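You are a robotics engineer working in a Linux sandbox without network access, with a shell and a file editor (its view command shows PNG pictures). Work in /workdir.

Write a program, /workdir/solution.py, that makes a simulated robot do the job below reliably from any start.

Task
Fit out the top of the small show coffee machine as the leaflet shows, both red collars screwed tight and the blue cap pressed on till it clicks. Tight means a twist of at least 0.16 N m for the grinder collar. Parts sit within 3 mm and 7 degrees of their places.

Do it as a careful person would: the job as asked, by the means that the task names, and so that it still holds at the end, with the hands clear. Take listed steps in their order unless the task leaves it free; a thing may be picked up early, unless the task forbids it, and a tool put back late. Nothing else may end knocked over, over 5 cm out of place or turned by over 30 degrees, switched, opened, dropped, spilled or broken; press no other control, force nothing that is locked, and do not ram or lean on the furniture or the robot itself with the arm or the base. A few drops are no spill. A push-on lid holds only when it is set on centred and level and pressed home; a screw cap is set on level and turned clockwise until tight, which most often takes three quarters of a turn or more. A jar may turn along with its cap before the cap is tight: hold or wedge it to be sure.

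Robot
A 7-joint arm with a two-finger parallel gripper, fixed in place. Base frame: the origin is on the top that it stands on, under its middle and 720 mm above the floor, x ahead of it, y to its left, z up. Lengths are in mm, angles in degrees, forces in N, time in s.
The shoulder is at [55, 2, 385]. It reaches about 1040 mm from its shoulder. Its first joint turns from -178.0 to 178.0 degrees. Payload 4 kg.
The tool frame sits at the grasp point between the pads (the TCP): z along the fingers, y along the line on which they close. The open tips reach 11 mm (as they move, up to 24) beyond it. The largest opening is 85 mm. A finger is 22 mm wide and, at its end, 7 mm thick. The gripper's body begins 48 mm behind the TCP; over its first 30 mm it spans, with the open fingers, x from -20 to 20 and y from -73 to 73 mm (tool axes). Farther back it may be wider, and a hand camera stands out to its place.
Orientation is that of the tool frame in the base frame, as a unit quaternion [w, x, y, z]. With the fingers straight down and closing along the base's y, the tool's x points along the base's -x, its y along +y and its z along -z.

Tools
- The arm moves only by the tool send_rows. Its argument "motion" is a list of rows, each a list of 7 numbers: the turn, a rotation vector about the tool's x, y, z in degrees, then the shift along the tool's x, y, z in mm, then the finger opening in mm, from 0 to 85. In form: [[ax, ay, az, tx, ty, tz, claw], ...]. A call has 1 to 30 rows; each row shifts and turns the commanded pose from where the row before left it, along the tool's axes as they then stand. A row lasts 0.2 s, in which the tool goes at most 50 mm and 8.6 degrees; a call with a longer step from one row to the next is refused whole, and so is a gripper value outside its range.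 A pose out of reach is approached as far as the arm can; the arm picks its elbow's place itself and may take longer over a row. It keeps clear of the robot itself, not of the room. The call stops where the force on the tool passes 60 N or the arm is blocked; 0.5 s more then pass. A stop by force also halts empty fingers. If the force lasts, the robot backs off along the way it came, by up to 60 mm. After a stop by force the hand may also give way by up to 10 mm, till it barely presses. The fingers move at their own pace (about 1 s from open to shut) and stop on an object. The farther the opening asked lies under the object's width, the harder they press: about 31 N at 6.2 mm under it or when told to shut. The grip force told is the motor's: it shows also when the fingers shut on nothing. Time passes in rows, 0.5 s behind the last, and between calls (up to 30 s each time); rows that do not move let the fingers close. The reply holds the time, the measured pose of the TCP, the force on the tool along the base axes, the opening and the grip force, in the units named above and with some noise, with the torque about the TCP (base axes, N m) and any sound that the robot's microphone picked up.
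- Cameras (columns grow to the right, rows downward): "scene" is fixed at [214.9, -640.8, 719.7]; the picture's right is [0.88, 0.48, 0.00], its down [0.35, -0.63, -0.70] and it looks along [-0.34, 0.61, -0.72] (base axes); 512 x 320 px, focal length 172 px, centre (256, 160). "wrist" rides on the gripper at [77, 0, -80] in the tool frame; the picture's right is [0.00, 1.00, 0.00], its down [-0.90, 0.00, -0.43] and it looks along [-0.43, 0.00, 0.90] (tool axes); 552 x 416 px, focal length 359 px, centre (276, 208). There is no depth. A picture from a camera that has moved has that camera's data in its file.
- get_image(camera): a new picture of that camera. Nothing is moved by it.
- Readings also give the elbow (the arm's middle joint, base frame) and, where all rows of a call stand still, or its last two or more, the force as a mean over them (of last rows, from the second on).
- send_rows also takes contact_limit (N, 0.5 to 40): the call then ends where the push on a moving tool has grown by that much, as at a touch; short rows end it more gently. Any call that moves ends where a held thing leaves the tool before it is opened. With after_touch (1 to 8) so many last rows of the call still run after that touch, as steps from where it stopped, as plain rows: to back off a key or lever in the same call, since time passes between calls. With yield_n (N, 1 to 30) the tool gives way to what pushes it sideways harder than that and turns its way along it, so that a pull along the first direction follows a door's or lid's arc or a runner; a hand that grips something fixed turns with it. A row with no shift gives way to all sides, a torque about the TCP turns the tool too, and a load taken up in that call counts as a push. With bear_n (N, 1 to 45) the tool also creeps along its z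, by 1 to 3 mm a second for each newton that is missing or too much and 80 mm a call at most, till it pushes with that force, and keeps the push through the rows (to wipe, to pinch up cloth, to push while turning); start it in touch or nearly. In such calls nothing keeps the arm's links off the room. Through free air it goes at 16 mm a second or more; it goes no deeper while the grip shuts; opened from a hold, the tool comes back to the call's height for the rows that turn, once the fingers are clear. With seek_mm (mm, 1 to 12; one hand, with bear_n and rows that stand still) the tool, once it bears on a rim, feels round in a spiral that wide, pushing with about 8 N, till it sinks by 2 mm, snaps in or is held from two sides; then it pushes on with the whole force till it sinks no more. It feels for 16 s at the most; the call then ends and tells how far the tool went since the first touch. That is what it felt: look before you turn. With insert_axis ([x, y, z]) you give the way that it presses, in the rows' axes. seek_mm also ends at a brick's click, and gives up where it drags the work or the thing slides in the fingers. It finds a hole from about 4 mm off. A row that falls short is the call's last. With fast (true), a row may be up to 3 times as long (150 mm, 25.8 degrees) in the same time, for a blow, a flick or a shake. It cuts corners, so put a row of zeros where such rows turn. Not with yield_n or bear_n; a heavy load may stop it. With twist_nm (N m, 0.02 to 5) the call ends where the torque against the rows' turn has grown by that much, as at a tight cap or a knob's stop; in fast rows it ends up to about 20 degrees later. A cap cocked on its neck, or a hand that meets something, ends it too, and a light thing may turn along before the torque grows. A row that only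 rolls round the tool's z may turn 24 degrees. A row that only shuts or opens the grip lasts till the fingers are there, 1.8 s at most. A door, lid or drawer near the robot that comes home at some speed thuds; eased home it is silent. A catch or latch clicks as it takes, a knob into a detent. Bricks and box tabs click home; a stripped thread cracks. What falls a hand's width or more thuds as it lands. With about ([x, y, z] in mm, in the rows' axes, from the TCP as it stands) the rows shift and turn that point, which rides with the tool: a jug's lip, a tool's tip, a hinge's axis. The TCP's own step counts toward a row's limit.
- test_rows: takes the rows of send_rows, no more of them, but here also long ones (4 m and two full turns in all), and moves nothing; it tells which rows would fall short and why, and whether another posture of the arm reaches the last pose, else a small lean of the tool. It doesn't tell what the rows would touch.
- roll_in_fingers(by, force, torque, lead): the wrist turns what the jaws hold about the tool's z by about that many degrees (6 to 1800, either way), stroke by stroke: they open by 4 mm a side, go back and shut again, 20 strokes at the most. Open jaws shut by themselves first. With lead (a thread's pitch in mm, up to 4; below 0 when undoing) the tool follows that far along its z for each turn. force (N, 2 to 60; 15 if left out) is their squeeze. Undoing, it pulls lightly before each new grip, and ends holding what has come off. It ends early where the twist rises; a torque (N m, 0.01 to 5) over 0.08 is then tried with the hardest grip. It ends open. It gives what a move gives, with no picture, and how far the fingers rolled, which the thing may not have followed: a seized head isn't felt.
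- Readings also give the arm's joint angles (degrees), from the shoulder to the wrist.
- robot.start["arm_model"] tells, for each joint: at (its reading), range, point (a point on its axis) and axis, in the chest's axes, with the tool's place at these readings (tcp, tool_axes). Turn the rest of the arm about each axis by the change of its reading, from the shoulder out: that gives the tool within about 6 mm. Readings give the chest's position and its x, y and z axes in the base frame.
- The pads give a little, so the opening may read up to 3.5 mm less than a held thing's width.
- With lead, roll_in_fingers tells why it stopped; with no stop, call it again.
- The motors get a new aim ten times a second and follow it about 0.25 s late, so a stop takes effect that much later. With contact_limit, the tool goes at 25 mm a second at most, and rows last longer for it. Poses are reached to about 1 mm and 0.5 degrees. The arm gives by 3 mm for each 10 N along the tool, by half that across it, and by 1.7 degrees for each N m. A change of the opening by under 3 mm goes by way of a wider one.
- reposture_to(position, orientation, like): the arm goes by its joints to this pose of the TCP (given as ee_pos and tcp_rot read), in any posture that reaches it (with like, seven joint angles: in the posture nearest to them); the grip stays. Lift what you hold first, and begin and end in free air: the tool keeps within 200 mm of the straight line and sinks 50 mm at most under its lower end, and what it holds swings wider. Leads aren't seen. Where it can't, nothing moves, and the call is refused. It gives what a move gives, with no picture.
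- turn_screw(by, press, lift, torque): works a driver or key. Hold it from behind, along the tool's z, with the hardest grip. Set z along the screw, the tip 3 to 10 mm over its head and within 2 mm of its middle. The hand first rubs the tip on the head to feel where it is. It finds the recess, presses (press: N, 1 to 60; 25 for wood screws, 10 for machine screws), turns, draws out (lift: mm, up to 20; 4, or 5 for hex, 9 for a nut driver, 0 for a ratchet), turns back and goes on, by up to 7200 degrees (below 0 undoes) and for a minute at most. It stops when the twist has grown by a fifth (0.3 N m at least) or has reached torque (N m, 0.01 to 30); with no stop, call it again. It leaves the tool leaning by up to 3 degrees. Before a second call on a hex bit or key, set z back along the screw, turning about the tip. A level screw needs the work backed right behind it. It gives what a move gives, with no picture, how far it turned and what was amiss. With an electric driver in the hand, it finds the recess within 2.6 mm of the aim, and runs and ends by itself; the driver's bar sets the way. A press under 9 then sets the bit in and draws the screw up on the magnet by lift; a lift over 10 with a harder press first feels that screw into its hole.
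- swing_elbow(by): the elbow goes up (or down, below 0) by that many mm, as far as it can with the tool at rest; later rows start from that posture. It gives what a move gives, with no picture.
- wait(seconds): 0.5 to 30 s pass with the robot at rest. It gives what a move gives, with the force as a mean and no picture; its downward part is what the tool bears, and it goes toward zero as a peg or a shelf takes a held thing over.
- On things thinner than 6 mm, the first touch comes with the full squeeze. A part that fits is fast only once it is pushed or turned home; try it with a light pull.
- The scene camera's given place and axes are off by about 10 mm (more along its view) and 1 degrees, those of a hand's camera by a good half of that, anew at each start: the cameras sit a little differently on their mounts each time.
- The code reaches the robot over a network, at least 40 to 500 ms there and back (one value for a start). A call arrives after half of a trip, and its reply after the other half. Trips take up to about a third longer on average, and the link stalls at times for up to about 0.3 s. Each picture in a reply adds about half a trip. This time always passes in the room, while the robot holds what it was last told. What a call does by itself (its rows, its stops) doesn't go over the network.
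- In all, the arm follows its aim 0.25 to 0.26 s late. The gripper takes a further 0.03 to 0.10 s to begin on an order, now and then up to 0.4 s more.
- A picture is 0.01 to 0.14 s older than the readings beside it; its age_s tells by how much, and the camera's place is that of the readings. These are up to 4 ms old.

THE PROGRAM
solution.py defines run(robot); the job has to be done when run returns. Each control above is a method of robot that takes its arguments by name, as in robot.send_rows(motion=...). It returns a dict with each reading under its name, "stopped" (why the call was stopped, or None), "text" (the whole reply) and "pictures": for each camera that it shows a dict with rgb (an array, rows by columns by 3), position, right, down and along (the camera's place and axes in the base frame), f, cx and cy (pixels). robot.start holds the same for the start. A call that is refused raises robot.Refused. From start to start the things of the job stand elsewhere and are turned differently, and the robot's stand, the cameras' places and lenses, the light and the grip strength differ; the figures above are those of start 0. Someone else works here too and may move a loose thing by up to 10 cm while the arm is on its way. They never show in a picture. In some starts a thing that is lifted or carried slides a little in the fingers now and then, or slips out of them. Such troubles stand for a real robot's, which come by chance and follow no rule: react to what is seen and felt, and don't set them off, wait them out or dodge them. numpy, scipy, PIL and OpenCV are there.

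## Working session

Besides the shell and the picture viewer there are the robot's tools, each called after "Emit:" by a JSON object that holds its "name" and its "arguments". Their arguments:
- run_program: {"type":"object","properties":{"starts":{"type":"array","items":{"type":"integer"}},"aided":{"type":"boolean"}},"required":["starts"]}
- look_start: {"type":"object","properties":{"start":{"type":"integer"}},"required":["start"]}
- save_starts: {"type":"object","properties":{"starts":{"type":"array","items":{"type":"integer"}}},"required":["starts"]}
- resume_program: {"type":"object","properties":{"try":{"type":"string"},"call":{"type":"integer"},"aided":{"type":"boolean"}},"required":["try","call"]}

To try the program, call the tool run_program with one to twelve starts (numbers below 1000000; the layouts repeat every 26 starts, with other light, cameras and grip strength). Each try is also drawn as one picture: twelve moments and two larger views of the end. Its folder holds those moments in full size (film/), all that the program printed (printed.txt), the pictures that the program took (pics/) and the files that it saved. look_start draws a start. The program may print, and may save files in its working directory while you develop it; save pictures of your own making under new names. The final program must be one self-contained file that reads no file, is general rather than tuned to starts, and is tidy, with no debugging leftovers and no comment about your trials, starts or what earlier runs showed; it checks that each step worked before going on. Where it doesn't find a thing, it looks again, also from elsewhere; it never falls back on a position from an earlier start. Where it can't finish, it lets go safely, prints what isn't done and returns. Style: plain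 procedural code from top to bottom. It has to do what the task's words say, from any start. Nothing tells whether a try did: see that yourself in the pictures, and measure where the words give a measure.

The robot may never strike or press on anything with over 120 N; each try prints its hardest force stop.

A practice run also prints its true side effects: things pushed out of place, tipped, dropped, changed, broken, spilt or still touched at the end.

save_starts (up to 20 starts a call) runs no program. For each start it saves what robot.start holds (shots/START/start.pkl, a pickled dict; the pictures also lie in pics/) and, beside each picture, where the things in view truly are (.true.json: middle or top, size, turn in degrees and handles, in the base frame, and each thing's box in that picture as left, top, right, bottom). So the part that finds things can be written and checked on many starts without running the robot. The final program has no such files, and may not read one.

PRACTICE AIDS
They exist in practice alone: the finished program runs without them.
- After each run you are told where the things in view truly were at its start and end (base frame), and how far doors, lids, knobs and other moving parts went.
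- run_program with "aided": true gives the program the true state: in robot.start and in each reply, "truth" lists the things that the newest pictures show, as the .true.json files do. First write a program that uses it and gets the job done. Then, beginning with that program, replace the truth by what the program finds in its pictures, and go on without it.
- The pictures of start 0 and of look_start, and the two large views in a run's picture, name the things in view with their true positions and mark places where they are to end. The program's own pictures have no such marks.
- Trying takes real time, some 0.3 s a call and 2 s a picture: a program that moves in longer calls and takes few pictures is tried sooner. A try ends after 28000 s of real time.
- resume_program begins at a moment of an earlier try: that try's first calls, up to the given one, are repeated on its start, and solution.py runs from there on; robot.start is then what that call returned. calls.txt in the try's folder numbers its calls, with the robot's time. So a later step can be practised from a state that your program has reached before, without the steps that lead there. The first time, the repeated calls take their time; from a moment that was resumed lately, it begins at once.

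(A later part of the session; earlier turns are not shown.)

```bash
cd /workdir && head -c 29000 src/f_work.py
```

```text
# ---------------------------------------------------------------- choosing grips

def holds(kind):
    """The ways to hold a part: tool poses in the part's frame, each with what speaks against it."""
    width, _, lowest, aim = GRIPS[kind]
    if kind == "hopper":
        spots = [(shift(0, side * 56.5, aim), 0) for side in (-1, 1)]
    elif kind == "rail":
        spots = [(shift(along, 0, aim) @ turn(x=roll), 0.1 * abs(along) + 0.25 * abs(roll))
                 for along in (-40, 0, 40) for roll in (-32, -24, -12, 0, 12, 24, 32)]
    else:
        spots = [(shift(along, 0, aim), 0.1 * abs(along)) for along in ((-30, 0, 30) if kind == "pan" else (0,))]
    ways = []
    for lean in (0, -8, 8, -16, 16, -24, 24, -33, 33, -43, 43):
        depth = min(14, (aim - lowest - 11 * abs(np.sin(np.radians(lean)))) / np.cos(np.radians(lean)))
        grip = hand_pose((0, 0, 0), 0, lean) @ shift(z=depth - tip_reach(width))
        ways += [(spot @ grip, cost + 0.15 * abs(lean) + 0.003 * lean ** 2) for spot, cost in spots]
    for height, lean in RIGHTING.get(kind, []):
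        ways += [(hand_pose((0, 0, height), 0, side * lean) @ shift(z=depth - tip_reach(width)), 0.4 * lean - depth)
                 for side in (-1, 1) for depth in (4, 7)]
    return ways


def spins(kind):
    """The turns about its axis after which a part is the same as before."""
    return [turn(z=yaw) for yaw in range(0, 360, 180 if kind in LONG_PARTS else 10)]


def merits(poses, solids, opening):
    """How good each tool pose is to work in; minus infinity where it can't be taken."""
    fingers, rest = clearances(poses, solids, opening)
    joints = postures(poses)[0]
    slant = np.degrees(np.arccos(np.clip(-np.asarray(poses)[:, 2, 2], -1, 1)))
    strain = 0.02 * np.abs(joints[:, 6]) + 0.02 * np.abs(joints[:, 4]) + 0.2 * np.maximum(0, 45 - joints[:, 3])
    merit = 1.5 * np.minimum(fingers, 8) + 0.7 * np.minimum(rest, 20) - strain - 0.002 * slant ** 2
    return np.where(np.minimum(fingers, rest) > 0, merit, -np.inf)


def best_first(merit, count):
    return [index for index in np.argsort(-merit)[:count] if merit[index] > -np.inf]


def standing(kind, hold):
    """The pose nearest to upright in which a part can be let go from a hold; a tilted part drops onto its foot."""
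    axis = np.cross(hold[:3, 2], [0, 0, -1])
    lean = np.degrees(np.arctan2(length(axis), -hold[2, 2]))
    return resting(kind, turn(*axis * max(0, lean - FLATTEST) / (length(axis) + 1e-9)))


def plan_placing(kind, hold, goals, solids):
    """The one of some goals onto which the arm can best bring a held part down, suitably spun; or None."""
    opening, rest = min(85, GRIPS[kind][0] + 14), standing(kind, hold)
    for goal in goals:
        if goal[2, 3] < TOP / 2 or hold[2, 2] < -0.65:
            poses = [goal @ spin @ rest for spin in spins(kind)]
            for index in best_first(merits([pose @ hold for pose in poses], solids, opening), 5):
                if climb(shift(z=HOVER) @ poses[index] @ hold, solids, opening, body_points(kind, inverse(hold))):
                    return poses[index]
    return None


def plan_picking(part, goals):
    """A hold that serves to bring a part to one of some goals, with the tool pose and opening to take it; or None."""
    kind, solids, useless = part["kind"], obstacles(part), set()
    ways = [(hold, part["pose"] @ spin @ hold, cost) for hold, cost in holds(kind) for spin in spins(kind)]
    snug = min(5, distance(solids, body_points(kind, part["pose"])).min() - 1)
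    for opening in (GRIPS[kind][1], min(85, GRIPS[kind][0] + 7)):
        merit = merits([way[1] for way in ways], solids, opening) - [way[2] for way in ways]
        for index in best_first(merit, 60):
            hold, tool, _ = ways[index]
            way, load = np.array(line(tool, tool @ shift(z=-STANDOFF), 10, 5)), body_points(kind, inverse(hold))
            if (id(hold) not in useless and room(way, solids, opening).min() > 0
                    and gaps(solids, way, load).min() > snug and climb(way[-1], solids, opening, load)):
                if plan_placing(kind, hold, goals, solids) is not None:
                    return hold, tool, opening
                useless.add(id(hold))
    return None


def seat_pose(kind, place):
    return state["machine"] @ shift(*place) @ turn(z=90 * (kind in LONG_PARTS))


def free_spots(part):
    """Upright poses on bare table, the nearer ones first, that can be reached even when the machine is fitted out."""
    kind, (cells, bare) = part["kind"], state["table"]
    solids = obstacles(part) + bodies({"kind": step[0], "pose": seat_pose(step[0], step[2])} for step in STEPS)
    poses = np.array([shift(*spot) @ turn(z=bearing(spot) + yaw) for spot in cells[bare > min(RADII[kind], 90) + 35]
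                      for yaw in ((0, 45, 90, -45) if kind in LONG_PARTS else (0,))])
    if not len(poses):
        return []
    apart = gaps(solids, poses, body_points(kind, np.eye(4), 20))
    merit = merits(poses @ min(holds(kind), key=lambda way: way[1])[0], solids, GRIPS[kind][1])
    merit += np.where(apart > 12, 0.3 * apart, -np.inf) - 0.01 * length(poses[:, :3, 3] - part["pose"][:3, 3])
    spots = []
    while merit.max() > -np.inf and len(spots) < 12:
        spots.append(poses[merit.argmax()])
        merit[length(poses[:, :3, 3] - spots[-1][:3, 3]) < 90] = -np.inf
    return spots


# ---------------------------------------------------------------- picking up

def lose(part):
    forget(part)
    state["lost_at"] = middle_of(part["kind"], part["pose"])
    raise RuntimeError(f"the {part['kind']} is no longer where it was")


def check_place(part, views):
    if not still_there(part, views):
        lose(part)


def sight(part):
    """Looks at a part, if need be from several sides, and gives the view that shows it as a list."""
    for far, aside, slant in ((400, 0, 0), (280, -50, 20), (280, 50, 20)):
        views = look_at(middle_of(part["kind"], part["pose"]), far, aside, slant)
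        if still_there(part, views):
            return views
    return lose(part)


def pick(part, goals):
    """Takes a part up with a grip that serves to bring it to one of some goals; tells whether there is such a grip."""
    kind, views = part["kind"], sight(part)
    plan = plan_picking(part, goals)
    if not plan:
        return False
    hold, tool, opening = plan
    grip, state["claw"] = inverse(part["pose"]) @ tool, opening
    go_to(tool @ shift(z=-STANDOFF))
    views = views if kind in LONG_PARTS or part["pose"][2, 2] < 0.999 else []
    for back in (35, 28):
        views.append(take_view())
        check_place(part, views)
        move(part["pose"] @ grip @ shift(z=-back), contact_limit=8)
    tool = part["pose"] @ grip
    if not move(tool, 4, contact_limit=8) and length(state["tool"][:3, 3] - tool[:3, 3]) > 3:
        raise RuntimeError(f"the fingers met something beside the {kind}")
    check_place(part, views + [take_view()])
    width = set_fingers(0)
    if abs(width - GRIPS[kind][0]) > min(4, 0.85 * GRIPS[kind][0]):
        set_fingers(opening)
        raise RuntimeError(f"the fingers missed the {kind}")
    x, _, z = (inverse(tool) @ state["tool"])[:3, 3]
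    forget(part)
    state["held"] = dict(part, hold=hold @ shift(x, 0, z), width=width)
    move(tool @ shift(z=-STANDOFF))
    return True


def drag_out(part):
    """Draws a squat part into the open with the shut fingertips; tells whether there is room for that."""
    kind, solids, (cells, bare) = part["kind"], obstacles(part), state["table"]
    body, middle = body_points(kind, part["pose"]), middle_of(kind, part["pose"])
    tools = [hand_pose([*middle[:2], body[:, 2].max() + 11 * abs(np.sin(np.radians(lean))) - 6], heading, lean)
             @ shift(z=-tip_reach(0)) for heading in range(0, 360, 10) for lean in range(-60, 61, 12)]
    ways = [np.array([shift(*(turn(z=angle) @ shift(far))[:2, 3]) for far in range(10, 101, 10)])
            for angle in range(0, 360, 15)]
    ways = [way for way in ways if gaps(solids, way, body).min() > min(distance(solids, body).min() - 1, 5)
            and length(cells[bare > 40] - carried(way[-1], middle)).min(initial=99) < 70]
    for index in best_first(merits(tools, solids, 0), 20):
        tool, over = tools[index], shift(z=25) @ tools[index]
        clear = [way for way in ways if room([*way @ tool, way[-1] @ over], solids, 0).min() > 0]
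        if clear and room(line(over, over @ shift(z=-60), 10, 5), solids, 0).min() > 0:
            set_fingers(0)
            go_to(over @ shift(z=-60))
            move(over, contact_limit=6)
            move(shift(z=-4) @ tool, 1.5, contact_limit=3)
            move(max(clear, key=lambda way: gaps(solids, way, body).sum())[-1] @ state["aim"], 5, contact_limit=15)
            rise(25)
            forget(part)
            look_over(carried(state["tool"], [0, 0, tip_reach(0)]) * [1, 1, 0], 130)
            return True
    return False


def check_hold():
    """Measures how the part sits in the fingers, where it may have slid or, more rarely, pivoted."""
    held, views = state["held"], [take_view()]
    kind, pads, pose = held["kind"], state["tool"] @ shift(z=12), state["tool"] @ inverse(held["hold"])
    play = PLAY.get(kind, USUAL_PLAY)
    best = best_fit(kind, [shift(z=-slide * play[2]) @ pose for slide in (0, 0.8, 1.6)], views, play, pads)
    mark, looks, _ = judge(kind, best, views)
    if looks and mark < 0.7:
        starts = [nudged(shift(z=-slide) @ pose, pads, (along, 0, 0, 0, pivot, 0))
                  for pivot in range(-60, 61, 12) for slide in (0, 7, 14) for along in (-5, 0, 5)]
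        pivoted = best_fit(kind, starts, views, (4, 1, 5, 4, 8, 2), pads)
        best = pivoted if judge(kind, pivoted, views)[0] > max(mark + 0.15, 0.74) else best
    held["hold"] = inverse(best) @ state["tool"]


# ---------------------------------------------------------------- putting down

def bring_over(goals):
    """Carries the held part to just above one of some goals; gives the pose in which it is to be let go."""
    held = state["held"]
    for _ in range(2):
        hold = held["hold"]
        goal = plan_placing(held["kind"], hold, goals, obstacles())
        if goal is None:
            raise RuntimeError(f"there is no room to put the {held['kind']} down")
        go_to(shift(z=HOVER) @ goal @ hold)
        check_hold()
        if length(rotation_between(hold, held["hold"])) < 6:
            break
    return goal


def lower(goal, start):
    """Feels the held part down from a height over goal; tells how far above goal it meets something."""
    target = goal @ state["held"]["hold"]
    if move(shift(z=start) @ target, contact_limit=6):
        move(shift(z=-4) @ target, 1.5, contact_limit=6)
    return state["tool"][2, 3] - target[2, 3]


def release():
    held, state["held"] = state["held"], None
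    set_fingers(min(85, held["width"] + 14))
    move(state["aim"] @ shift(z=-25), 8)
    rise(50)


def set_down(goals):
    """Stands the held part on the table and looks how it has come to rest."""
    goal = bring_over(goals)
    lower(goal, 12)
    release()
    examine(goal[:3, 3] * [1, 1, 0])


def set_aside(part):
    """Stands a part upright on a free spot; tells whether it could be gripped for that."""
    goals = free_spots(part)
    picked = pick(part, goals)
    if picked:
        set_down(goals)
    return picked


def make_reachable(part):
    """Does one thing toward getting a grip on a part: stands it elsewhere, moves a neighbour or draws it out."""
    body = body_points(part["kind"], part["pose"])
    near = sorted(state["loose"], key=lambda other: distance(bodies([other]), body).min())
    if not (any(set_aside(other) for other in near if distance(bodies([other]), body).min() < 40)
            or part["kind"] in ("burr", "collar", "cap") and drag_out(part) or any(map(set_aside, near[1:2]))):
        raise RuntimeError(f"there is no room to grip the {part['kind']}")


def seat(goal):
    """Feels the held part into its seat, trying all round the aim where it lands on a rim."""
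    held = state["held"]
    entry, enough = SEATING[held["kind"]]
    goal = bring_over([goal])
    for far in (0, 0, 1.2, 2.4):
        for angle in np.linspace(0, 360, max(1, round(4 * far)), endpoint=False):
            height = lower(shift(*(turn(z=angle) @ shift(far))[:2, 3]) @ goal, entry + 7)
            if height < enough:
                return
            rise(max(entry + 7 - height, 5))
        if held["kind"] == "rail":
            # The camera can't tell how far the rail has slid, so its feet feel for the top beside the pins.
            rise(12)
            slide = lower(shift(*-24 * state["machine"][:2, 0]) @ goal, entry + 19)
            held["hold"] = shift(z=slide) @ held["hold"]
            rise(entry + 7)
        else:
            rise(20)
            check_hold()
    raise RuntimeError(f"the {held['kind']} did not go into its seat")


def hand_over(pose, opening, height):
    """Brings the empty hand, fingers straight down, to a height over a fitted part."""
    poses = [hand_pose(pose[:3, 3] + [0, 0, height], heading) for heading in range(-180, 180, 10)]
    tool = poses[np.argmax(merits([shift(z=40) @ pose for pose in poses], obstacles(), opening))]
    set_fingers(opening)
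    go_to(shift(z=40) @ tool)
    move(shift(z=25) @ tool)
    move(tool, 3, contact_limit=6)


def roll(degrees):
    return note(state["robot"].roll_in_fingers(by=degrees, force=30, torque=TIGHT, lead=2 if degrees > 0 else -2))


def tighten(goal):
    """Screws a collar down until the wrist feels it is tight; backs it off first if it has jammed."""
    for jammed in (False, True):
        hand_over(goal, 74, 18 + tip_reach(58))
        if jammed:
            roll(-360)
        for _ in range(5):
            if roll(1800)["stopped"]:
                break
        set_fingers(0)
        tight = any(send([[0, 0, 1, 0, 0, 0]] + [STILL] * 3)["wrist_torque"][2] > TIGHT for _ in range(25))
        set_fingers(74)
        rise(75)
        if tight and sits_right("collar", goal, 0)[0]:
            return
    raise RuntimeError("the collar did not screw down tight")


def press_home(goal):
    """Presses the cap with the shut fingertips until it clicks."""
    hand_over(goal, 0, HEIGHTS["cap"] + tip_reach(0))
    for force in (20, 30, 42):
        send([STILL] * 8, bear_n=force)
        clicked = "snap" in state["sounds"] or "click" in state["sounds"]
        if clicked:
            break
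    rise(60)
    set_fingers(60)
    if not (clicked and sits_right("cap", goal, 0)[0]):
        raise RuntimeError("the cap did not click home")


def seen_in_place(kind, goal, views, proud):
    """Whether some views show a part at goal or no more than proud above it, and its pose if they show it at all."""
    middle, starts = middle_of(kind, goal), [shift(z=height) @ goal for height in (0, 3.5, 7)]
    pose = best_fit(kind, starts, views, (2, 2, 4, 1, 1, kind in LONG_PARTS), shift(*middle))
    x, y, z = middle_of(kind, pose) - middle
    if judge(kind, pose, views)[0] < 0.7 * PASS_MARKS[kind]:
        return False, None
    return np.hypot(x, y) < 2.5 and -3.5 < z < 2 + proud and length(rotation_between(goal, pose)) < 5, pose


def sits_right(kind, goal, proud):
    """Looks at a fitted part, from more sides if it doesn't seem to be in its place."""
    views, verdict = [], (False, None)
    for aside in (-80, 80) if kind in LONG_PARTS else (None, -80, 80):
        views += [take_view()] if aside is None else look_at(middle_of(kind, goal), 280, aside, 25)
        verdict = seen_in_place(kind, goal, views, proud) if views else verdict
        if verdict[0]:
            break
    return verdict


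def keep_in_reach(part, goal):
    """Sets aside the other parts that the arm could no longer get at once this one is at goal."""
    for other in [other for other in state["loose"] if other is not part]:
        solids = obstacles(other) + placed(BODIES[part["kind"]], goal)
        tools = [other["pose"] @ spin @ hold for hold, _ in holds(other["kind"]) for spin in spins(other["kind"])]
        now, then = (room(tools, around, GRIPS[other["kind"]][0]).max() for around in (obstacles(other), solids))
        if then < min(now - 1, 8):
            set_aside(other)


def put_on(kind, goal):
    """Fetches the loose part of a kind that lies on the side of goal, and puts it into its seat."""
    side = np.sign((goal - state["machine"])[1, 3])
    for _ in range(5):
        part = max(find(kind), key=lambda part: side * part["pose"][1, 3] + 9 * part["pose"][2, 3])
        if goal[2, 3] + HEIGHTS[kind] > SHOULDER[2]:
            keep_in_reach(part, goal)
        if pick(part, [goal]):
            state["sounds"] = ""
            seat(goal)
            release()
            state["fitted"].append({"kind": kind, "pose": goal, "fast": kind not in PROUD})
            return
        make_reachable(part)
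    raise RuntimeError(f"no grip was found on the {kind}")


def fit(kind, goal):
    """Does one step of the leaflet, or what is left of it."""
    if not any(part["pose"] is goal for part in state["fitted"]):
        put_on(kind, goal)
    part = next(part for part in state["fitted"] if part["pose"] is goal)
    right, pose = sits_right(kind, goal, 0 if part["fast"] else PROUD[kind])
    if not right:
        state["fitted"] = [other for other in state["fitted"] if other is not part]
        if pose is None:
            state["lost_at"] = middle_of(kind, goal)
        else:
            state["loose"].append({"kind": kind, "pose": pose})
        raise RuntimeError(f"the {kind} does not sit in its place")
    if not part["fast"]:
        (tighten if kind == "collar" else press_home)(goal)
        part["fast"] = True


# ---------------------------------------------------------------- the job

def back_off():
    """Draws the fingers out of whatever they are at, if there is room behind the hand."""
    behind = state["aim"] @ shift(z=-40)
    here, there = room([state["aim"], behind], *setting())
    if there > min(here, 5) - 1:
        move(behind, contact_limit=10)


def persist(name, action, *arguments):
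    """Tries an action until it works, each time with an empty hand; tells whether it did."""
    troubles = []
    while len(troubles) < 9 and max(map(troubles.count, troubles), default=0) < 4:
        try:
            if troubles and "machine" in state:
                back_off()
            if state["held"]:
                set_down(free_spots(state["held"]))
            action(*arguments)
            return True
        except (RuntimeError, state["robot"].Refused) as trouble:
            print(f"{name}: {trouble}")
            troubles.append(str(trouble))
    return False


def withdraw():
    """Takes the hand clear of the machine, and gives views of its top."""
    return [view for aside in (-50, 50) for view in look_at(carried(state["machine"], [0, 0, 330]), 360, aside, 15)]


def run(robot):
    state.clear()
    state.update(robot=robot, claw=85, sounds="", mount_error=np.eye(4), held=None, loose=[], fitted=[], clutter=[])
    note(robot.start)
    if not (persist("finding the machine", find_machine) and persist("finding the parts", survey)):
        print("Nothing is done.")
        return
    steps = [(name, kind, seat_pose(kind, place)) for kind, name, place in STEPS]
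    for index, (name, kind, goal) in enumerate(steps):
        if not persist(name, fit, kind, goal):
            persist("letting go", withdraw)
            print("Not done:", ", ".join(step[0] for step in steps[index:]))
            return
    views = withdraw()
    undone = [name for name, kind, goal in steps if kind in UNCOVERED
              and not (views and seen_in_place(kind, goal, views, 1)[0]) and not persist(name, fit, kind, goal)]
    print("Not done: " + ", ".join(undone) if undone else "All parts are fitted.")
```

```bash
cd /workdir && tail -c +29001 src/f_work.py; cat mk.sh dev/wrap.py dev/w1.py
```

```text
#!/bin/sh
cd /workdir; cat src/*.py dev/wrap.py "$@" > solution.py; python3 -m py_compile solution.py


# ================= development logging
import pickle, time, traceback, inspect
np.set_printoptions(precision=1, suppress=True, linewidth=220)
LOG = []; VIEWS = []; CALLS = [0]; CPU0 = time.process_time()
def log(*a): LOG.append(f"[{CALLS[0]} {state['reply']['time_s']:.0f}s] " + ' '.join(str(x) for x in a))
class Proxy:
    def __init__(s, r): s.r = r; s.start = r.start; s.Refused = r.Refused
    def __getattr__(s, n):
        def f(**k):
            try: r = getattr(s.r, n)(**k)
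            except s.Refused as e:
                log('REFUSED', n, str(e)[:150]); raise
            CALLS[0] += 1
            if n != 'get_image':
                o = {a: b for a, b in k.items() if a not in ('motion', 'position', 'orientation', 'like', 'insert_axis')}
                who = '/'.join(fr.function for fr in inspect.stack(0)[1:9][::-1] if fr.function not in ('g', 'send', 'follow', '<genexpr>', 'run', '<module>', '<listcomp>'))[-45:]
                LOG.append(f"   .{CALLS[0]} {r['time_s']:.0f}s {who} {n[:4]}{len(k.get('motion', []))} {o or ''} p{np.array(r['ee_pos'])} F{np.array(r['ft_force'])} tz{r['wrist_torque'][2]} w{r['width']} q{np.array(r['joint angles']).round().astype(int)} {r.get('heard') or ''} {r['stopped'] or ''}")
                if r['stopped'] and 'contact_limit' not in k and n != 'roll_in_fingers' or 'leant' in r['text']: (print if 'leant' in r['text'] else log)('!!', [l for l in r['text'].split('\n') if 'leant' in l or 'stopped' in l])
            else: state['truth'] = r.get('truth')
            return r
        return f
def near_truth(p, far=70):
    T = [t for t in state.get('truth') or [] if length(np.array(t['centre']) - p) < far]
    return [(t['name'], t['centre'], t.get('tilt'), t.get('yaw')) for t in sorted(T, key=lambda t: length(np.array(t['centre']) - p))[:2]]
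def wrap(name, after):
    f = globals()[name]
    def g(*a, **k):
        r = f(*a, **k); after(r, *a, **k); return r
    globals()[name] = g
def _view(v):
    VIEWS.append(dict(call=CALLS[0], who=[fr.function for fr in inspect.stack(0)[2:9] if fr.function != 'g'], mount=v['mount'], lens=v['lens'], tool=v['tool'], width=v['width'], truth=state.get('truth'),
                      held=state['held'] and dict(state['held']), fitted=list(state['fitted']), png=cv2.imencode('.png', v['rgb'].astype('uint8'))[1]))
wrap('take_view', _view)
wrap('find_machine', lambda r: log('machine', state['machine'][:3, 3], rotation_between(np.eye(4), state['machine']).round(2).tolist()))
wrap('survey', lambda r: log('survey', [(p['kind'], *p['pose'][:2, 3].round().astype(int).tolist(), round(float(p['mark']), 2)) for p in state['loose']], 'missing', [k for k in PASS_MARKS if missing(k)], 'clutter', [(*c['frame'][:2, 3].astype(int).tolist(), int(c['outer'])) for c in state['clutter'] if c['frame'][0, 3] > 150]))
wrap('examine', lambda r, place: log('EXAMINE', place, r and [(p['kind'], middle_of(p['kind'], p['pose']), int(np.degrees(np.arccos(np.clip(p['pose'][2, 2], -1, 1)))), round(float(p['mark']), 2)) for p in state['loose'][-1:]], near_truth(place + [0, 0, 20])))
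wrap('still_there', lambda r, part, *a: log('place', r, round(float(part.get('mark', 0)), 2), part['kind'], middle_of(part['kind'], part['pose']), near_truth(middle_of(part['kind'], part['pose']))[:1]))
wrap('plan_picking', lambda r, part, *a: log('plan', part['kind'], r and (r[1][:3, 2].round(2).tolist(), r[2], np.ravel(clearances([r[1]], obstacles(part), r[2])))))
_run = run
def run(robot):
    try: _run(Proxy(robot))
    except Exception: print(traceback.format_exc()[-900:])
    finally:
        log('cpu', time.process_time() - CPU0)
        open('log.txt', 'w').write('\n'.join(LOG) + '\n')
        pickle.dump(dict(views=VIEWS, state={k: v for k, v in state.items() if k not in ('robot', 'reply', 'views')}), open('views.pkl', 'wb'))
_print = print
def print(*a): log('PRINT', *a); _print(f'[{CALLS[0]}]', *a)
_ch = check_hold
def check_hold():
    h = state['held']; P = state['tool'] @ inverse(h['hold']); _ch(); r = state['tool'] @ inverse(h['hold']); m = middle_of(h['kind'], r)
    t = [t for t in near_truth(m) if h['kind'].split()[-1] in t[0]]
    log('hold', h['kind'], 'w', h['width'], 'change', m - middle_of(h['kind'], P), 'tilt', np.degrees(np.arccos([r[2, 2]])), *(('err', m - t[0][1], 'true tilt', t[0][2]) if t else ()))
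wrap('sits_right', lambda r, kind, goal, *a: log('SITS', kind, r[0], r[1] is not None and (middle_of(kind, r[1]) - middle_of(kind, goal), rotation_between(goal, r[1])), [(np.array(t[1]) - middle_of(kind, goal), t[2]) for t in near_truth(middle_of(kind, goal), 25) if kind.split()[-1] in t[0]]))
wrap('set_down', lambda r, goal: print('set down', [(p['kind'], p['pose'][:2, 3], p['pose'][2, 2].round(2)) for p in state['loose'][-1:]]))
wrap('drag_out', lambda r, part: print('drag', r, [(p['kind'], p['pose'][:2, 3]) for p in [part] + state['loose'][-1:]]))
```

```bash
cd /workdir && export OMP_NUM_THREADS=1 OPENBLAS_NUM_THREADS=1 && cat t_plan.py && timeout 550 python3 t_plan.py "range(26)" 2>&1 | tail -40 | cut -c1-260
```

```text
from ov import *
lay=pickle.load(open('layouts.pkl','rb'))
def setup(s):
    ym,L=lay[s]; state.update(machine=shift(327,ym),fitted=[],held=None,loose=[],clutter=[])
    for t in L:
        if t['name'] in KIND:
            P=true_pose(t) if not t['tilt'] else shift(*t['centre'])@turn(z=-58)@turn(x=53)@shift(z=-43)
            state['loose'].append(dict(kind=KIND[t['name']],pose=P))
        else: state['clutter'].append(tube(0,t['size'][2],0.,frame=true_pose(t),half=np.array(t['size'][:2])/2))
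def one(s):
    setup(s); o=[]; t0=time.time()
    for kind,name,place in STEPS:
        goal=seat_pose(kind,place); part=min([p for p in state['loose'] if p['kind']==kind],key=lambda part: np.sign(place[1]) * -part["pose"][1, 3])
        p=plan_picking(part,[goal])
        if not p: o.append(f'**{name} {part["pose"][:2,3].astype(int)}')
        else:
            sl=np.degrees(np.arccos(-p[0][2,2])); c=np.ravel(clearances([p[1]],obstacles(part),p[2]))
            if sl>20 or c[1]<10 or c[0]<5: o.append(f'{name} {sl:.0f}deg {c.astype(int)}')
        forget(part); state['fitted'].append(dict(kind=kind,pose=goal))
    return f'{s} y{lay[s][0]} {time.time()-t0:.0f}s '+'; '.join(o)
if __name__=='__main__':
    from multiprocessing import Pool
    print('\n'.join(Pool(2).map(one,eval(sys.argv[1]))))
0 y50 2s house burr 24deg [25 20]; decaf lid 24deg [40 18]
1 y-50 2s decaf guard 24deg [40 16]
2 y50 2s 
3 y0 2s **house burr [ 145 -130]; house guard 8deg [40  5]; **decaf guard [488 197]
4 y100 2s house burr 16deg [10  4]; decaf guard 24deg [40  0]
5 y-50 2s house burr 24deg [3 3]; house guard 16deg [40  4]; **decaf guard [529  80]
6 y50 2s house burr 24deg [ 8 19]; house collar 16deg [24  9]
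7 y50 2s house guard 24deg [18 16]
8 y50 2s house burr 24deg [10 13]; house guard 16deg [40  8]; decaf guard 24deg [40  0]
9 y50 2s cup rail 32deg [11 23]
10 y100 2s house collar 24deg [ 7 13]
11 y50 2s house guard 24deg [40 16]; decaf guard 16deg [40  9]; house lid 24deg [40 17]
12 y100 2s house burr 24deg [21 23]; house collar 24deg [15  6]; decaf guard 24deg [40 19]
13 y50 2s **decaf hopper [ 68 313]; decaf guard 24deg [23 20]
14 y50 2s house guard 24deg [40 12]
15 y50 2s house guard 24deg [40 19]
16 y50 2s house burr 24deg [ 8 22]; blue cap 24deg [3 3]; house guard 24deg [40 13]
17 y50 2s house burr 24deg [12 17]
18 y-50 2s decaf guard 24deg [40 19]; house lid 24deg [40 20]
19 y50 2s decaf guard 24deg [40  1]
20 y50 2s house collar 24deg [11 28]; cup rail 45deg [10  0]; house guard 24deg [40 14]
21 y50 2s 
22 y50 2s house guard 24deg [40  8]; decaf guard 24deg [24 20]
23 y50 2s cup rail 29deg [8 0]
24 y150 2s house guard 33deg [10 23]
25 y50 2s house guard 24deg [40 19]
```

Emit:
{"name": "run_program", "arguments": {"starts": [37,42,47,50,3,13], "aided": true}}

```text
start 37: the program ran to its end; ended at 2635 s after 1193 calls; force stops 0; side effects: top collar house on the floor; picture: runs/021_start37/film.png
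truly, at the start (base frame, mm): cup warming pan middle [477.0, -259.0, 10.0], turned 81.0 degrees; cup rail middle [487.0, 385.0, 29.0], turned 92.0 degrees; ring burr middle [512.0, 88.0, 12.0], turned -133.0 degrees; empty bean hopper middle [256.0, -303.0, 43.0], turned 176.0 degrees; finger guard middle [320.0, -170.0, 28.0], turned -74.0 degrees; house lid middle [426.0, -461.0, 15.0], turned -87.0 degrees; ring burr middle [547.0, 297.0, 12.0], turned 16.0 degrees; finger guard middle [384.0, 524.0, 28.0], turned 78.0 degrees; decaf lid middle [187.0, 533.0, 15.0], turned -169.0 degrees; tablet chute cap middle [296.0, -430.0, 10.0], turned 21.0 degrees; grinder collar middle [371.0, -324.0, 16.0], turned 91.0 degrees; grinder collar middle [266.0, 349.0, 16.0], turned -90.0 degrees
truly, at the end (base frame, mm): cup warming pan middle [299.0, -569.0, 10.0], turned 158.0 degrees; cup rail middle [487.0, 385.0, 29.0], turned 92.0 degrees; ring burr middle [237.0, -22.0, 302.0], turned -131.0 degrees; empty bean hopper middle [241.0, -272.0, 43.0], turned 169.0 degrees; finger guard middle [320.0, -170.0, 28.0], turned -74.0 degrees; house lid middle [426.0, -461.0, 15.0], turned -87.0 degrees; ring burr middle [236.0, 122.0, 302.0], turned 45.0 degrees; empty bean hopper middle [95.0, 300.0, 43.0], turned 99.0 degrees; decaf lid middle [187.0, 533.0, 15.0], turned -169.0 degrees; tablet chute cap middle [261.0, -452.0, 10.0], turned 46.0 degrees; grinder collar middle [237.0, -22.0, 312.0], turned -150.0 degrees
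[116] house collar: the collar is no longer where it was
[164] set down [('hopper', array([ 240.9, -272.4]), np.float64(1.0))]
[197] set down [('cap', array([ 261.3, -452.3]), np.float64(-1.0))]
[227] drag True [('collar', array([ 331.1, -368.6])), ('collar', array([ 379.2, -286.1]))]
[262] set down [('pan', array([ 298.9, -569.7]), np.float64(1.0))]
[294] drag True [('collar', array([ 379.2, -285.8])), ('collar', array([ 475.3, -284.1]))]
[294] house collar: no grip was found on the collar
[333] drag True [('collar', array([ 475.3, -283.7])), ('pan', array([ 298.9, -569.7]))]
[694] decaf collar: no loose collar was found
[850] decaf collar: no loose collar was found
[1008] decaf collar: no loose collar was found
[1163] decaf collar: no loose collar was found
[1172] Not done: decaf collar, blue cap, warming pan, cup rail, house hopper, decaf hopper, house guard, decaf guard, house lid, decaf lid

start 42: the program ran to its end; ended at 1068 s after 503 calls; force stops 0; side effects: none; picture: runs/021_start42/film.png
truly, at the start (base frame, mm): cup warming pan middle [490.0, -296.0, 10.0], turned 87.0 degrees; cup rail middle [473.0, 432.0, 29.0], turned 104.0 degrees; ring burr middle [469.0, -118.0, 12.0], turned 146.0 degrees; empty bean hopper middle [275.0, -254.0, 43.0], turned -6.0 degrees; finger guard middle [390.0, -237.0, 28.0], turned 173.0 degrees; house lid middle [272.0, -428.0, 15.0], turned 93.0 degrees; empty bean hopper middle [160.0, 281.0, 43.0], turned 112.0 degrees; finger guard middle [276.0, 367.0, 28.0], turned 78.0 degrees; tablet chute cap middle [209.0, -120.0, 10.0], turned 37.0 degrees; grinder collar middle [422.0, -470.0, 16.0], turned 30.0 degrees; grinder collar middle [351.0, 448.0, 16.0], turned 106.0 degrees
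truly, at the end (base frame, mm): cup warming pan middle [411.0, 49.0, 300.0], turned -90.0 degrees; cup rail middle [361.0, 50.0, 319.0], turned 90.0 degrees; empty bean hopper middle [237.0, -22.0, 357.0], turned 51.0 degrees; finger guard middle [237.0, -22.0, 360.0], turned -41.0 degrees; house lid middle [237.0, -22.0, 408.0], turned 153.0 degrees; empty bean hopper middle [237.0, 122.0, 357.0], turned 86.0 degrees; finger guard middle [237.0, 122.0, 360.0], turned 58.0 degrees; decaf lid middle [238.0, 122.0, 408.0], turned -5.0 degrees; tablet chute cap middle [317.0, 50.0, 300.0], turned 157.0 degrees; grinder collar middle [237.0, -22.0, 312.0], turned 78.0 degrees; grinder collar middle [237.0, 122.0, 312.0], turned 86.0 degrees
[87] decaf burr: the burr slipped out of the fingers
[248] warming pan: the pan is no longer where it was
[503] All parts are fitted.

start 47: the program ran to its end; ended at 1110 s after 457 calls; force stops 0; side effects: none; picture: runs/021_start47/film.png
truly, at the start (base frame, mm): cup warming pan middle [496.0, -271.0, 10.0], turned 93.0 degrees; cup rail middle [485.0, 410.0, 29.0], turned -100.0 degrees; ring burr middle [66.0, 308.0, 12.0], turned 83.0 degrees; empty bean hopper middle [355.0, 288.0, 43.0], turned 67.0 degrees; finger guard middle [279.0, 469.0, 28.0], turned -171.0 degrees; decaf lid middle [104.0, 469.0, 15.0], turned 160.0 degrees; grinder collar middle [479.0, -468.0, 16.0], turned 98.0 degrees; grinder collar middle [399.0, 424.0, 16.0], turned -167.0 degrees
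truly, at the end (base frame, mm): cup warming pan middle [409.0, 49.0, 300.0], turned -90.0 degrees; cup rail middle [361.0, 49.0, 319.0], turned -90.0 degrees; empty bean hopper middle [237.0, -22.0, 357.0], turned 43.0 degrees; finger guard middle [237.0, -23.0, 360.0], turned -43.0 degrees; house lid middle [237.0, -23.0, 408.0], turned 14.0 degrees; empty bean hopper middle [237.0, 122.0, 357.0], turned 67.0 degrees; decaf lid middle [237.0, 121.0, 408.0], turned 108.0 degrees; tablet chute cap middle [317.0, 50.0, 300.0], turned 140.0 degrees; grinder collar middle [237.0, -22.0, 312.0], turned 147.0 degrees; grinder collar middle [237.0, 122.0, 312.0], turned -157.0 degrees
[454] All parts are fitted.

start 50: the program ran to its end; ended at 2293 s after 880 calls; force stops 0; side effects: none; picture: runs/021_start50/film.png
truly, at the start (base frame, mm): cup warming pan middle [472.0, -109.0, 10.0], turned 84.0 degrees; cup rail middle [461.0, 407.0, 29.0], turned -127.0 degrees; ring burr middle [450.0, -285.0, 12.0], turned 14.0 degrees; empty bean hopper middle [296.0, -136.0, 43.0], turned 88.0 degrees; finger guard middle [347.0, -25.0, 28.0], turned -28.0 degrees; house lid middle [252.0, -437.0, 15.0], turned 65.0 degrees; ring burr middle [333.0, 465.0, 12.0], turned 178.0 degrees; empty bean hopper middle [86.0, 290.0, 43.0], turned -46.0 degrees; finger guard middle [208.0, 390.0, 28.0], turned -94.0 degrees; decaf lid middle [178.0, 525.0, 15.0], turned -160.0 degrees; tablet chute cap middle [373.0, -278.0, 10.0], turned -91.0 degrees; grinder collar middle [250.0, -305.0, 16.0], turned 59.0 degrees; grinder collar middle [370.0, 592.0, 16.0], turned -175.0 degrees
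truly, at the end (base frame, mm): cup warming pan middle [409.0, 150.0, 300.0], turned -90.0 degrees; cup rail middle [360.0, 150.0, 319.0], turned -90.0 degrees; empty bean hopper middle [238.0, 77.0, 357.0], turned 139.0 degrees; finger guard middle [237.0, 78.0, 360.0], turned 81.0 degrees; house lid middle [237.0, 77.0, 408.0], turned 152.0 degrees; empty bean hopper middle [236.0, 222.0, 357.0], turned -76.0 degrees; decaf lid middle [236.0, 222.0, 408.0], turned 176.0 degrees; tablet chute cap middle [317.0, 150.0, 300.0], turned -21.0 degrees; grinder collar middle [237.0, 78.0, 312.0], turned 137.0 degrees; grinder collar middle [237.0, 222.0, 312.0], turned -175.0 degrees
[260] decaf burr: the burr slipped out of the fingers
[322] decaf burr: the burr is no longer where it was
[816] decaf lid: the orange lid slipped out of the fingers
[877] All parts are fitted.

start 3: the program ran to its end; ended at 259 s after 161 calls; force stops 0; side effects: none; picture: runs/021_start3/film.png
truly, at the start (base frame, mm): cup warming pan middle [479.0, -277.0, 10.0], turned 87.0 degrees; cup rail middle [439.0, 516.0, 29.0], turned 118.0 degrees; ring burr middle [145.0, -130.0, 12.0], turned 175.0 degrees; empty bean hopper middle [259.0, -328.0, 43.0], turned -3.0 degrees; finger guard middle [385.0, -241.0, 28.0], turned -18.0 degrees; house lid middle [271.0, -585.0, 15.0], turned -101.0 degrees; decaf lid middle [151.0, 517.0, 15.0], turned -95.0 degrees; tablet chute cap middle [303.0, -433.0, 10.0], turned -128.0 degrees; grinder collar middle [443.0, -485.0, 16.0], turned -16.0 degrees
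truly, at the end (base frame, mm): cup warming pan middle [479.0, -277.0, 10.0], turned 87.0 degrees; cup rail middle [439.0, 516.0, 29.0], turned 118.0 degrees; ring burr middle [145.0, -130.0, 12.0], turned 175.0 degrees; empty bean hopper middle [217.0, -347.0, 39.0], turned -18.0 degrees; finger guard middle [385.0, -241.0, 28.0], turned -18.0 degrees; house lid middle [271.0, -585.0, 15.0], turned -101.0 degrees; ring burr middle [385.0, 267.0, 12.0], turned -8.0 degrees; empty bean hopper middle [198.0, 223.0, 43.0], turned -142.0 degrees; decaf lid middle [151.0, 517.0, 15.0], turned -95.0 degrees; tablet chute cap middle [303.0, -433.0, 10.0], turned -128.0 degrees; grinder collar middle [443.0, -485.0, 16.0], turned -16.0 degrees; grinder collar middle [298.0, 377.0, 16.0], turned 79.0 degrees
[66] drag False [('burr', array([ 145.6, -130. ])), ('burr', array([ 145.6, -130. ]))]
[80] house burr: the hopper slipped out of the fingers
[102] drag False [('burr', array([ 145.7, -130.2])), ('hopper', array([ 248.9, -332.6]))]
[106] house burr: there is no room to grip the burr
[112] drag False [('burr', array([ 145.7, -130.1])), ('hopper', array([ 249.3, -332.6]))]
[116] house burr: there is no room to grip the burr
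[122] drag False [('burr', array([ 145.9, -130.2])), ('hopper', array([ 249.1, -332.2]))]
[126] house burr: there is no room to grip the burr
[135] drag False [('burr', array([ 145.3, -130.3])), ('hopper', array([ 249.1, -332.5]))]
[138] house burr: there is no room to grip the burr
[148] Not done: house burr, decaf burr, house collar, decaf collar, blue cap, warming pan, cup rail, house hopper, decaf hopper, house guard, decaf guard, house lid, decaf lid

start 13: the program ran to its end; ended at 3660 s after 1404 calls; force stops 0; side effects: top collar house on the floor; picture: runs/021_start13/film.png
truly, at the start (base frame, mm): cup warming pan middle [490.0, -216.0, 10.0], turned 90.0 degrees; cup rail middle [476.0, 340.0, 29.0], turned 73.0 degrees; ring burr middle [371.0, -196.0, 12.0], turned -125.0 degrees; finger guard middle [363.0, -305.0, 28.0], turned 29.0 degrees; house lid middle [252.0, -447.0, 15.0], turned 37.0 degrees; ring burr middle [413.0, 536.0, 12.0], turned -47.0 degrees; empty bean hopper middle [39.0, 295.0, 38.0], turned 18.0 degrees; finger guard middle [296.0, 241.0, 28.0], turned 17.0 degrees; decaf lid middle [218.0, 423.0, 15.0], turned 168.0 degrees; tablet chute cap middle [421.0, -400.0, 10.0], turned -30.0 degrees; grinder collar middle [485.0, -510.0, 16.0], turned -137.0 degrees; grinder collar middle [377.0, 354.0, 16.0], turned -7.0 degrees
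truly, at the end (base frame, mm): cup warming pan middle [490.0, -216.0, 10.0], turned 90.0 degrees; cup rail middle [476.0, 340.0, 29.0], turned 73.0 degrees; ring burr middle [236.0, -22.0, 302.0], turned -103.0 degrees; empty bean hopper middle [234.0, -240.0, 43.0], turned -94.0 degrees; finger guard middle [363.0, -305.0, 28.0], turned 29.0 degrees; house lid middle [252.0, -447.0, 15.0], turned 37.0 degrees; ring burr middle [237.0, 122.0, 302.0], turned -65.0 degrees; empty bean hopper middle [39.0, 295.0, 38.0], turned 18.0 degrees; finger guard middle [296.0, 241.0, 28.0], turned 17.0 degrees; decaf lid middle [218.0, 423.0, 15.0], turned 168.0 degrees; grinder collar middle [237.0, -22.0, 312.0], turned -57.0 degrees
[75] house burr: the burr slipped out of the fingers
[155] house collar: the collar slipped out of the fingers
[198] drag True [('collar', array([ 502.9, -515.6])), ('collar', array([ 433. , -526.3]))]
[226] drag True [('collar', array([ 432.9, -526.6])), ('collar', array([ 528.8, -526.9]))]
[250] drag True [('collar', array([ 528.4, -526.8])), ('collar', array([ 554.4, -432.2]))]
[276] drag True [('collar', array([ 554.4, -432.3])), ('collar', array([ 470.3, -480.4]))]
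[311] drag True [('collar', array([ 470. , -480.7])), ('hopper', array([ 65.7, 317.3]))]
[311] house collar: no grip was found on the collar
[763] decaf collar: no loose collar was found
[979] decaf collar: no loose collar was found
[1173] decaf collar: no loose collar was found
[1389] decaf collar: no loose collar was found
[1398] Not done: decaf collar, blue cap, warming pan, cup rail, house hopper, decaf hopper, house guard, decaf guard, house lid, decaf lid
```

```bash
cd /workdir && grep -v "^   \." runs/021_start37/log.txt | cut -c1-260 | awk -F'[][ ]' '$2>=105 && $2<=420' | head -80
```

```text
[106 196s] SITS burr True (array([0.1, 0.8, 1.3]), array([-0.4, -0.1,  0. ])) [(array([-0.8,  0.6, -0. ]), 0)]
[110 202s] place True 1.68 collar [ 371.2 -324.6   16. ] [('grinder collar', [371.0, -324.0, 16.0], 0, 91.0)]
[110 202s] plan collar ([-0.0, -0.0, -1.0], 76, array([25.5, 19.3]))
[114 208s] place True 1.39 collar [ 371.3 -324.3   16. ] [('grinder collar', [371.0, -324.0, 16.0], 0, 91.0)]
[116 211s] place False 1.39 collar [ 371.3 -324.3   16. ] [('grinder collar', [331.0, -368.0, 16.0], 0, 90.0)]
[116 211s] PRINT house collar: the collar is no longer where it was
[133 241s] EXAMINE [ 332.  -368.6    0. ] [('collar', array([ 331.2, -368.5,   16. ]), 180, 1.56)] [('grinder collar', [331.0, -368.0, 16.0], 0, 90.0)]
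[135 244s] place True 1.77 collar [ 331.6 -368.5   16. ] [('grinder collar', [331.0, -368.0, 16.0], 0, 90.0)]
[135 244s] plan collar None
[137 246s] place True 1.78 collar [ 331.4 -368.6   16. ] [('grinder collar', [331.0, -368.0, 16.0], 0, 90.0)]
[137 246s] plan collar None
[139 247s] place True 1.63 hopper [ 256.3 -303.2   43. ] [('empty bean hopper', [256.0, -303.0, 43.0], 0, 176.0)]
[139 247s] plan hopper ([-0.0, -0.0, -1.0], 22, array([40., 35.]))
[142 251s] place True 1.61 hopper [ 256.3 -303.    43. ] [('empty bean hopper', [256.0, -303.0, 43.0], 0, 176.0)]
[144 254s] place True 1.59 hopper [ 256.3 -303.    43. ] [('empty bean hopper', [256.0, -303.0, 43.0], 0, 176.0)]
[147 258s] place True 1.6 hopper [ 256.3 -303.    43. ] [('empty bean hopper', [256.0, -303.0, 43.0], 0, 176.0)]
[151 263s] hold hopper w 3.1 change [-0.3 -1.3 -1.4] tilt [0.8] err [ 0.2  0.  -1.8] true tilt 0
[164 286s] EXAMINE [ 240. -270.    0.] [('hopper', array([ 240.9, -272.4,   43. ]), 0, 1.63)] [('empty bean hopper', [241.0, -272.0, 43.0], 0, 169.0)]
[164 286s] PRINT set down [('hopper', array([ 240.9, -272.4]), np.float64(1.0))]
[166 290s] place True 1.77 collar [ 331.4 -368.6   16. ] [('grinder collar', [331.0, -368.0, 16.0], 0, 90.0)]
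[166 290s] plan collar None
[168 292s] place True 1.73 collar [ 331.1 -368.2   16. ] [('grinder collar', [331.0, -368.0, 16.0], 0, 90.0)]
[168 292s] plan collar None
[170 294s] place True 1.84 cap [ 296.  -429.9    9.5] [('tablet chute cap', [296.0, -430.0, 10.0], 0, 21.0)]
[170 294s] plan cap ([-0.0, 0.0, -1.0], 56, array([21.8, 20.6]))
[174 299s] place True 1.78 cap [ 295.8 -429.9    9.5] [('tablet chute cap', [296.0, -430.0, 10.0], 0, 21.0)]
[176 303s] place True 1.78 cap [ 295.7 -430.     9.5] [('tablet chute cap', [296.0, -430.0, 10.0], 0, 21.0)]
[179 306s] place True 1.76 cap [ 295.6 -430.     9.5] [('tablet chute cap', [296.0, -430.0, 10.0], 0, 21.0)]
[183 311s] hold cap w 37.5 change [-0.4  0.4 -1.7] tilt [0.4] err [ 0.1  0.1 -2.2] true tilt 0
[197 338s] EXAMINE [ 260. -450.    0.] [('cap', array([ 261.3, -452.3,    9.5]), 180, 1.81)] [('tablet chute cap', [261.0, -452.0, 10.0], 0, 46.0)]
[197 338s] PRINT set down [('cap', array([ 261.3, -452.3]), np.float64(-1.0))]
[200 342s] place True 1.82 collar [ 331.3 -368.3   16. ] [('grinder collar', [331.0, -368.0, 16.0], 0, 90.0)]
[200 342s] plan collar None
[202 344s] place True 1.81 collar [ 331.1 -368.6   16. ] [('grinder collar', [331.0, -368.0, 16.0], 0, 90.0)]
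[202 344s] plan collar None
[227 395s] EXAMINE [ 379.2 -286.2    0. ] [('collar', array([ 379.2, -286.1,   16. ]), 180, 1.56)] [('grinder collar', [379.0, -286.0, 16.0], 0, 90.0)]
[227 395s] PRINT drag True [('collar', array([ 331.1, -368.6])), ('collar', array([ 379.2, -286.1]))]
[229 398s] place True 1.78 collar [ 379.  -285.8   16. ] [('grinder collar', [379.0, -286.0, 16.0], 0, 90.0)]
[229 398s] plan collar None
[231 400s] place True 1.76 collar [ 379. -286.   16.] [('grinder collar', [379.0, -286.0, 16.0], 0, 90.0)]
[231 400s] plan collar None
[233 402s] place True 1.3 pan [ 476.  -258.7   10. ] [('cup warming pan', [477.0, -259.0, 10.0], 0, 81.0)]
[233 402s] plan pan ([-0.0, 0.0, -1.0], 85, array([40. , 33.6]))
[237 409s] place True 1.44 pan [ 476.4 -259.1   10. ] [('cup warming pan', [477.0, -259.0, 10.0], 0, 81.0)]
[239 412s] place True 1.5 pan [ 476.6 -259.5   10. ] [('cup warming pan', [477.0, -259.0, 10.0], 0, 81.0)]
[242 416s] place True 1.52 pan [ 476.6 -259.5   10. ] [('cup warming pan', [477.0, -259.0, 10.0], 0, 81.0)]
[249 430s] hold pan w 79.8 change [-0.  -0.  -0.2] tilt [0.5] err [ 1.  -0.4 -0.4] true tilt 0
[262 456s] EXAMINE [ 300. -570.    0.] [('pan', array([ 298.9, -569.7,   10. ]), 0, 1.54)] [('cup warming pan', [299.0, -569.0, 10.0], 0, 158.0)]
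[262 456s] PRINT set down [('pan', array([ 298.9, -569.7]), np.float64(1.0))]
[266 471s] place True 1.76 collar [ 379.2 -286.1   16. ] [('grinder collar', [379.0, -286.0, 16.0], 0, 90.0)]
[266 471s] plan collar None
[268 472s] place True 1.77 collar [ 379.2 -285.8   16. ] [('grinder collar', [379.0, -286.0, 16.0], 0, 90.0)]
[268 472s] plan collar None
[294 525s] EXAMINE [ 475.6 -284.3    0. ] [('collar', array([ 475.3, -284.1,   16. ]), 180, 1.59)] [('grinder collar', [475.0, -284.0, 16.0], 0, 85.0)]
[294 525s] PRINT drag True [('collar', array([ 379.2, -285.8])), ('collar', array([ 475.3, -284.1]))]
[294 525s] PRINT house collar: no grip was found on the collar
[297 530s] place True 1.8 collar [ 475.4 -284.    16. ] [('grinder collar', [475.0, -284.0, 16.0], 0, 85.0)]
[297 530s] plan collar None
[299 533s] place True 1.8 collar [ 475.3 -283.7   16. ] [('grinder collar', [475.0, -284.0, 16.0], 0, 85.0)]
[299 533s] plan collar None
[325 586s] EXAMINE [ 602.6 -260.     0. ] False []
[333 607s] EXAMINE [ 682.6 -268.     0. ] False []
[333 607s] PRINT drag True [('collar', array([ 475.3, -283.7])), ('pan', array([ 298.9, -569.7]))]
[372 701s] REFUSED reposture_to it found no way there; nothing moved
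[375 706s] EXAMINE [ 94.9 299.5   0. ] [('hopper', array([ 94.9, 299.8,  43. ]), 0, 1.44)] [('empty bean hopper', [95.0, 300.0, 43.0], 0, 99.0)]
[375 706s] EXAMINE [ -63.1 -258.3    0. ] False []
[375 706s] EXAMINE [ -63.1 -258.3    0. ] False []
[380 737s] EXAMINE [-72. 170.   0.] False []
[380 737s] EXAMINE [544. 784.   0.] False []
[389 769s] EXAMINE [ -6. 814.   0.] False []
[400 800s] EXAMINE [376. 526.   0.] [('guard', array([383.9, 523.6,  28. ]), 0, 1.47)] [('finger guard', [384.0, 524.0, 28.0], 0, 78.0)]
```

```bash
cd /workdir && grep -v "^   \." runs/021_start13/log.txt | cut -c1-260 | awk -F'[][ ]' '$2>=140 && $2<=420' | head -70
```

```text
[145 293s] place True 1.81 collar [ 484.5 -510.    16. ] [('grinder collar', [485.0, -510.0, 16.0], 0, -137.0)]
[145 293s] plan collar ([-0.0, -0.0, -1.0], 76, array([40. , 24.7]))
[148 297s] place True 1.54 collar [ 484.5 -509.9   16. ] [('grinder collar', [485.0, -510.0, 16.0], 0, -137.0)]
[150 300s] place True 1.53 collar [ 484.4 -509.8   16. ] [('grinder collar', [485.0, -510.0, 16.0], 0, -137.0)]
[153 304s] place True 1.5 collar [ 484.5 -509.8   16. ] [('grinder collar', [485.0, -510.0, 16.0], 0, -137.0)]
[155 306s] !! ['stopped in row 10: the held thing left the tool; the commanded pose is now the measured one']
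[155 309s] PRINT house collar: the collar slipped out of the fingers
[171 338s] EXAMINE [ 503.  -515.8    0. ] [('collar', array([ 503. , -515.4,   16. ]), 180, 1.48)] [('grinder collar', [503.0, -515.0, 16.0], 0, -124.0)]
[173 342s] place True 1.77 collar [ 502.9 -515.5   16. ] [('grinder collar', [503.0, -515.0, 16.0], 0, -124.0)]
[173 342s] plan collar None
[175 344s] place True 1.77 collar [ 502.9 -515.6   16. ] [('grinder collar', [503.0, -515.0, 16.0], 0, -124.0)]
[175 344s] plan collar None
[198 393s] EXAMINE [ 433.9 -526.5    0. ] [('collar', array([ 433. , -526.3,   16. ]), 180, 1.44)] [('grinder collar', [434.0, -526.0, 16.0], 0, -124.0)]
[198 393s] PRINT drag True [('collar', array([ 502.9, -515.6])), ('collar', array([ 433. , -526.3]))]
[200 397s] place True 1.82 collar [ 433.  -526.5   16. ] [('grinder collar', [434.0, -526.0, 16.0], 0, -124.0)]
[200 397s] plan collar None
[202 399s] place True 1.8 collar [ 432.9 -526.6   16. ] [('grinder collar', [434.0, -526.0, 16.0], 0, -124.0)]
[202 399s] plan collar None
[226 450s] EXAMINE [ 528.8 -526.9    0. ] [('collar', array([ 528.8, -526.9,   16. ]), 180, 1.46)] [('grinder collar', [529.0, -526.0, 16.0], 0, -126.0)]
[226 450s] PRINT drag True [('collar', array([ 432.9, -526.6])), ('collar', array([ 528.8, -526.9]))]
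[228 454s] place True 1.74 collar [ 528.7 -526.9   16. ] [('grinder collar', [529.0, -526.0, 16.0], 0, -126.0)]
[228 454s] plan collar None
[230 456s] place True 1.62 collar [ 528.4 -526.8   16. ] [('grinder collar', [529.0, -526.0, 16.0], 0, -126.0)]
[230 456s] plan collar None
[250 500s] EXAMINE [ 554.6 -432.4    0. ] [('collar', array([ 554.4, -432.2,   16. ]), 180, 1.46)] [('grinder collar', [555.0, -432.0, 16.0], 0, -127.0)]
[250 500s] PRINT drag True [('collar', array([ 528.4, -526.8])), ('collar', array([ 554.4, -432.2]))]
[252 504s] place True 1.58 collar [ 554.5 -432.4   16. ] [('grinder collar', [555.0, -432.0, 16.0], 0, -127.0)]
[252 504s] plan collar None
[254 505s] place True 1.6 collar [ 554.4 -432.3   16. ] [('grinder collar', [555.0, -432.0, 16.0], 0, -127.0)]
[254 505s] plan collar None
[276 555s] EXAMINE [ 470.3 -480.6    0. ] [('collar', array([ 470.3, -480.4,   16. ]), 180, 1.56)] [('grinder collar', [471.0, -480.0, 16.0], 0, -126.0)]
[276 555s] PRINT drag True [('collar', array([ 554.4, -432.3])), ('collar', array([ 470.3, -480.4]))]
[278 558s] place True 1.78 collar [ 470.1 -480.4   16. ] [('grinder collar', [471.0, -480.0, 16.0], 0, -126.0)]
[278 558s] plan collar None
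[280 560s] place True 1.83 collar [ 470.  -480.7   16. ] [('grinder collar', [471.0, -480.0, 16.0], 0, -126.0)]
[280 560s] plan collar None
[303 610s] EXAMINE [ 573.7 -454.6    0. ] False []
[311 633s] EXAMINE [ 653.7 -456.6    0. ] False []
[311 633s] PRINT drag True [('collar', array([ 470. , -480.7])), ('hopper', array([ 65.7, 317.3]))]
[311 633s] PRINT house collar: no grip was found on the collar
[343 701s] REFUSED reposture_to it found no way there; nothing moved
[355 754s] REFUSED reposture_to it found no way there; nothing moved
[356 754s] EXAMINE [ 38.7 294.4   0. ] [('hopper', array([ 38.4, 294.8,  38.9]), 52, 1.17)] [('empty bean hopper', [39.0, 295.0, 38.0], 53, 18.0)]
[356 754s] EXAMINE [  8.2 173.2   0. ] False []
[356 754s] EXAMINE [  8.2 173.2   0. ] False []
[369 811s] EXAMINE [ 574. -102.    0.] False []
[380 846s] EXAMINE [510. 454.   0.] False []
[388 872s] EXAMINE [440. 226.   0.] False []
[401 910s] EXAMINE [ 168. -716.    0.] False []
```

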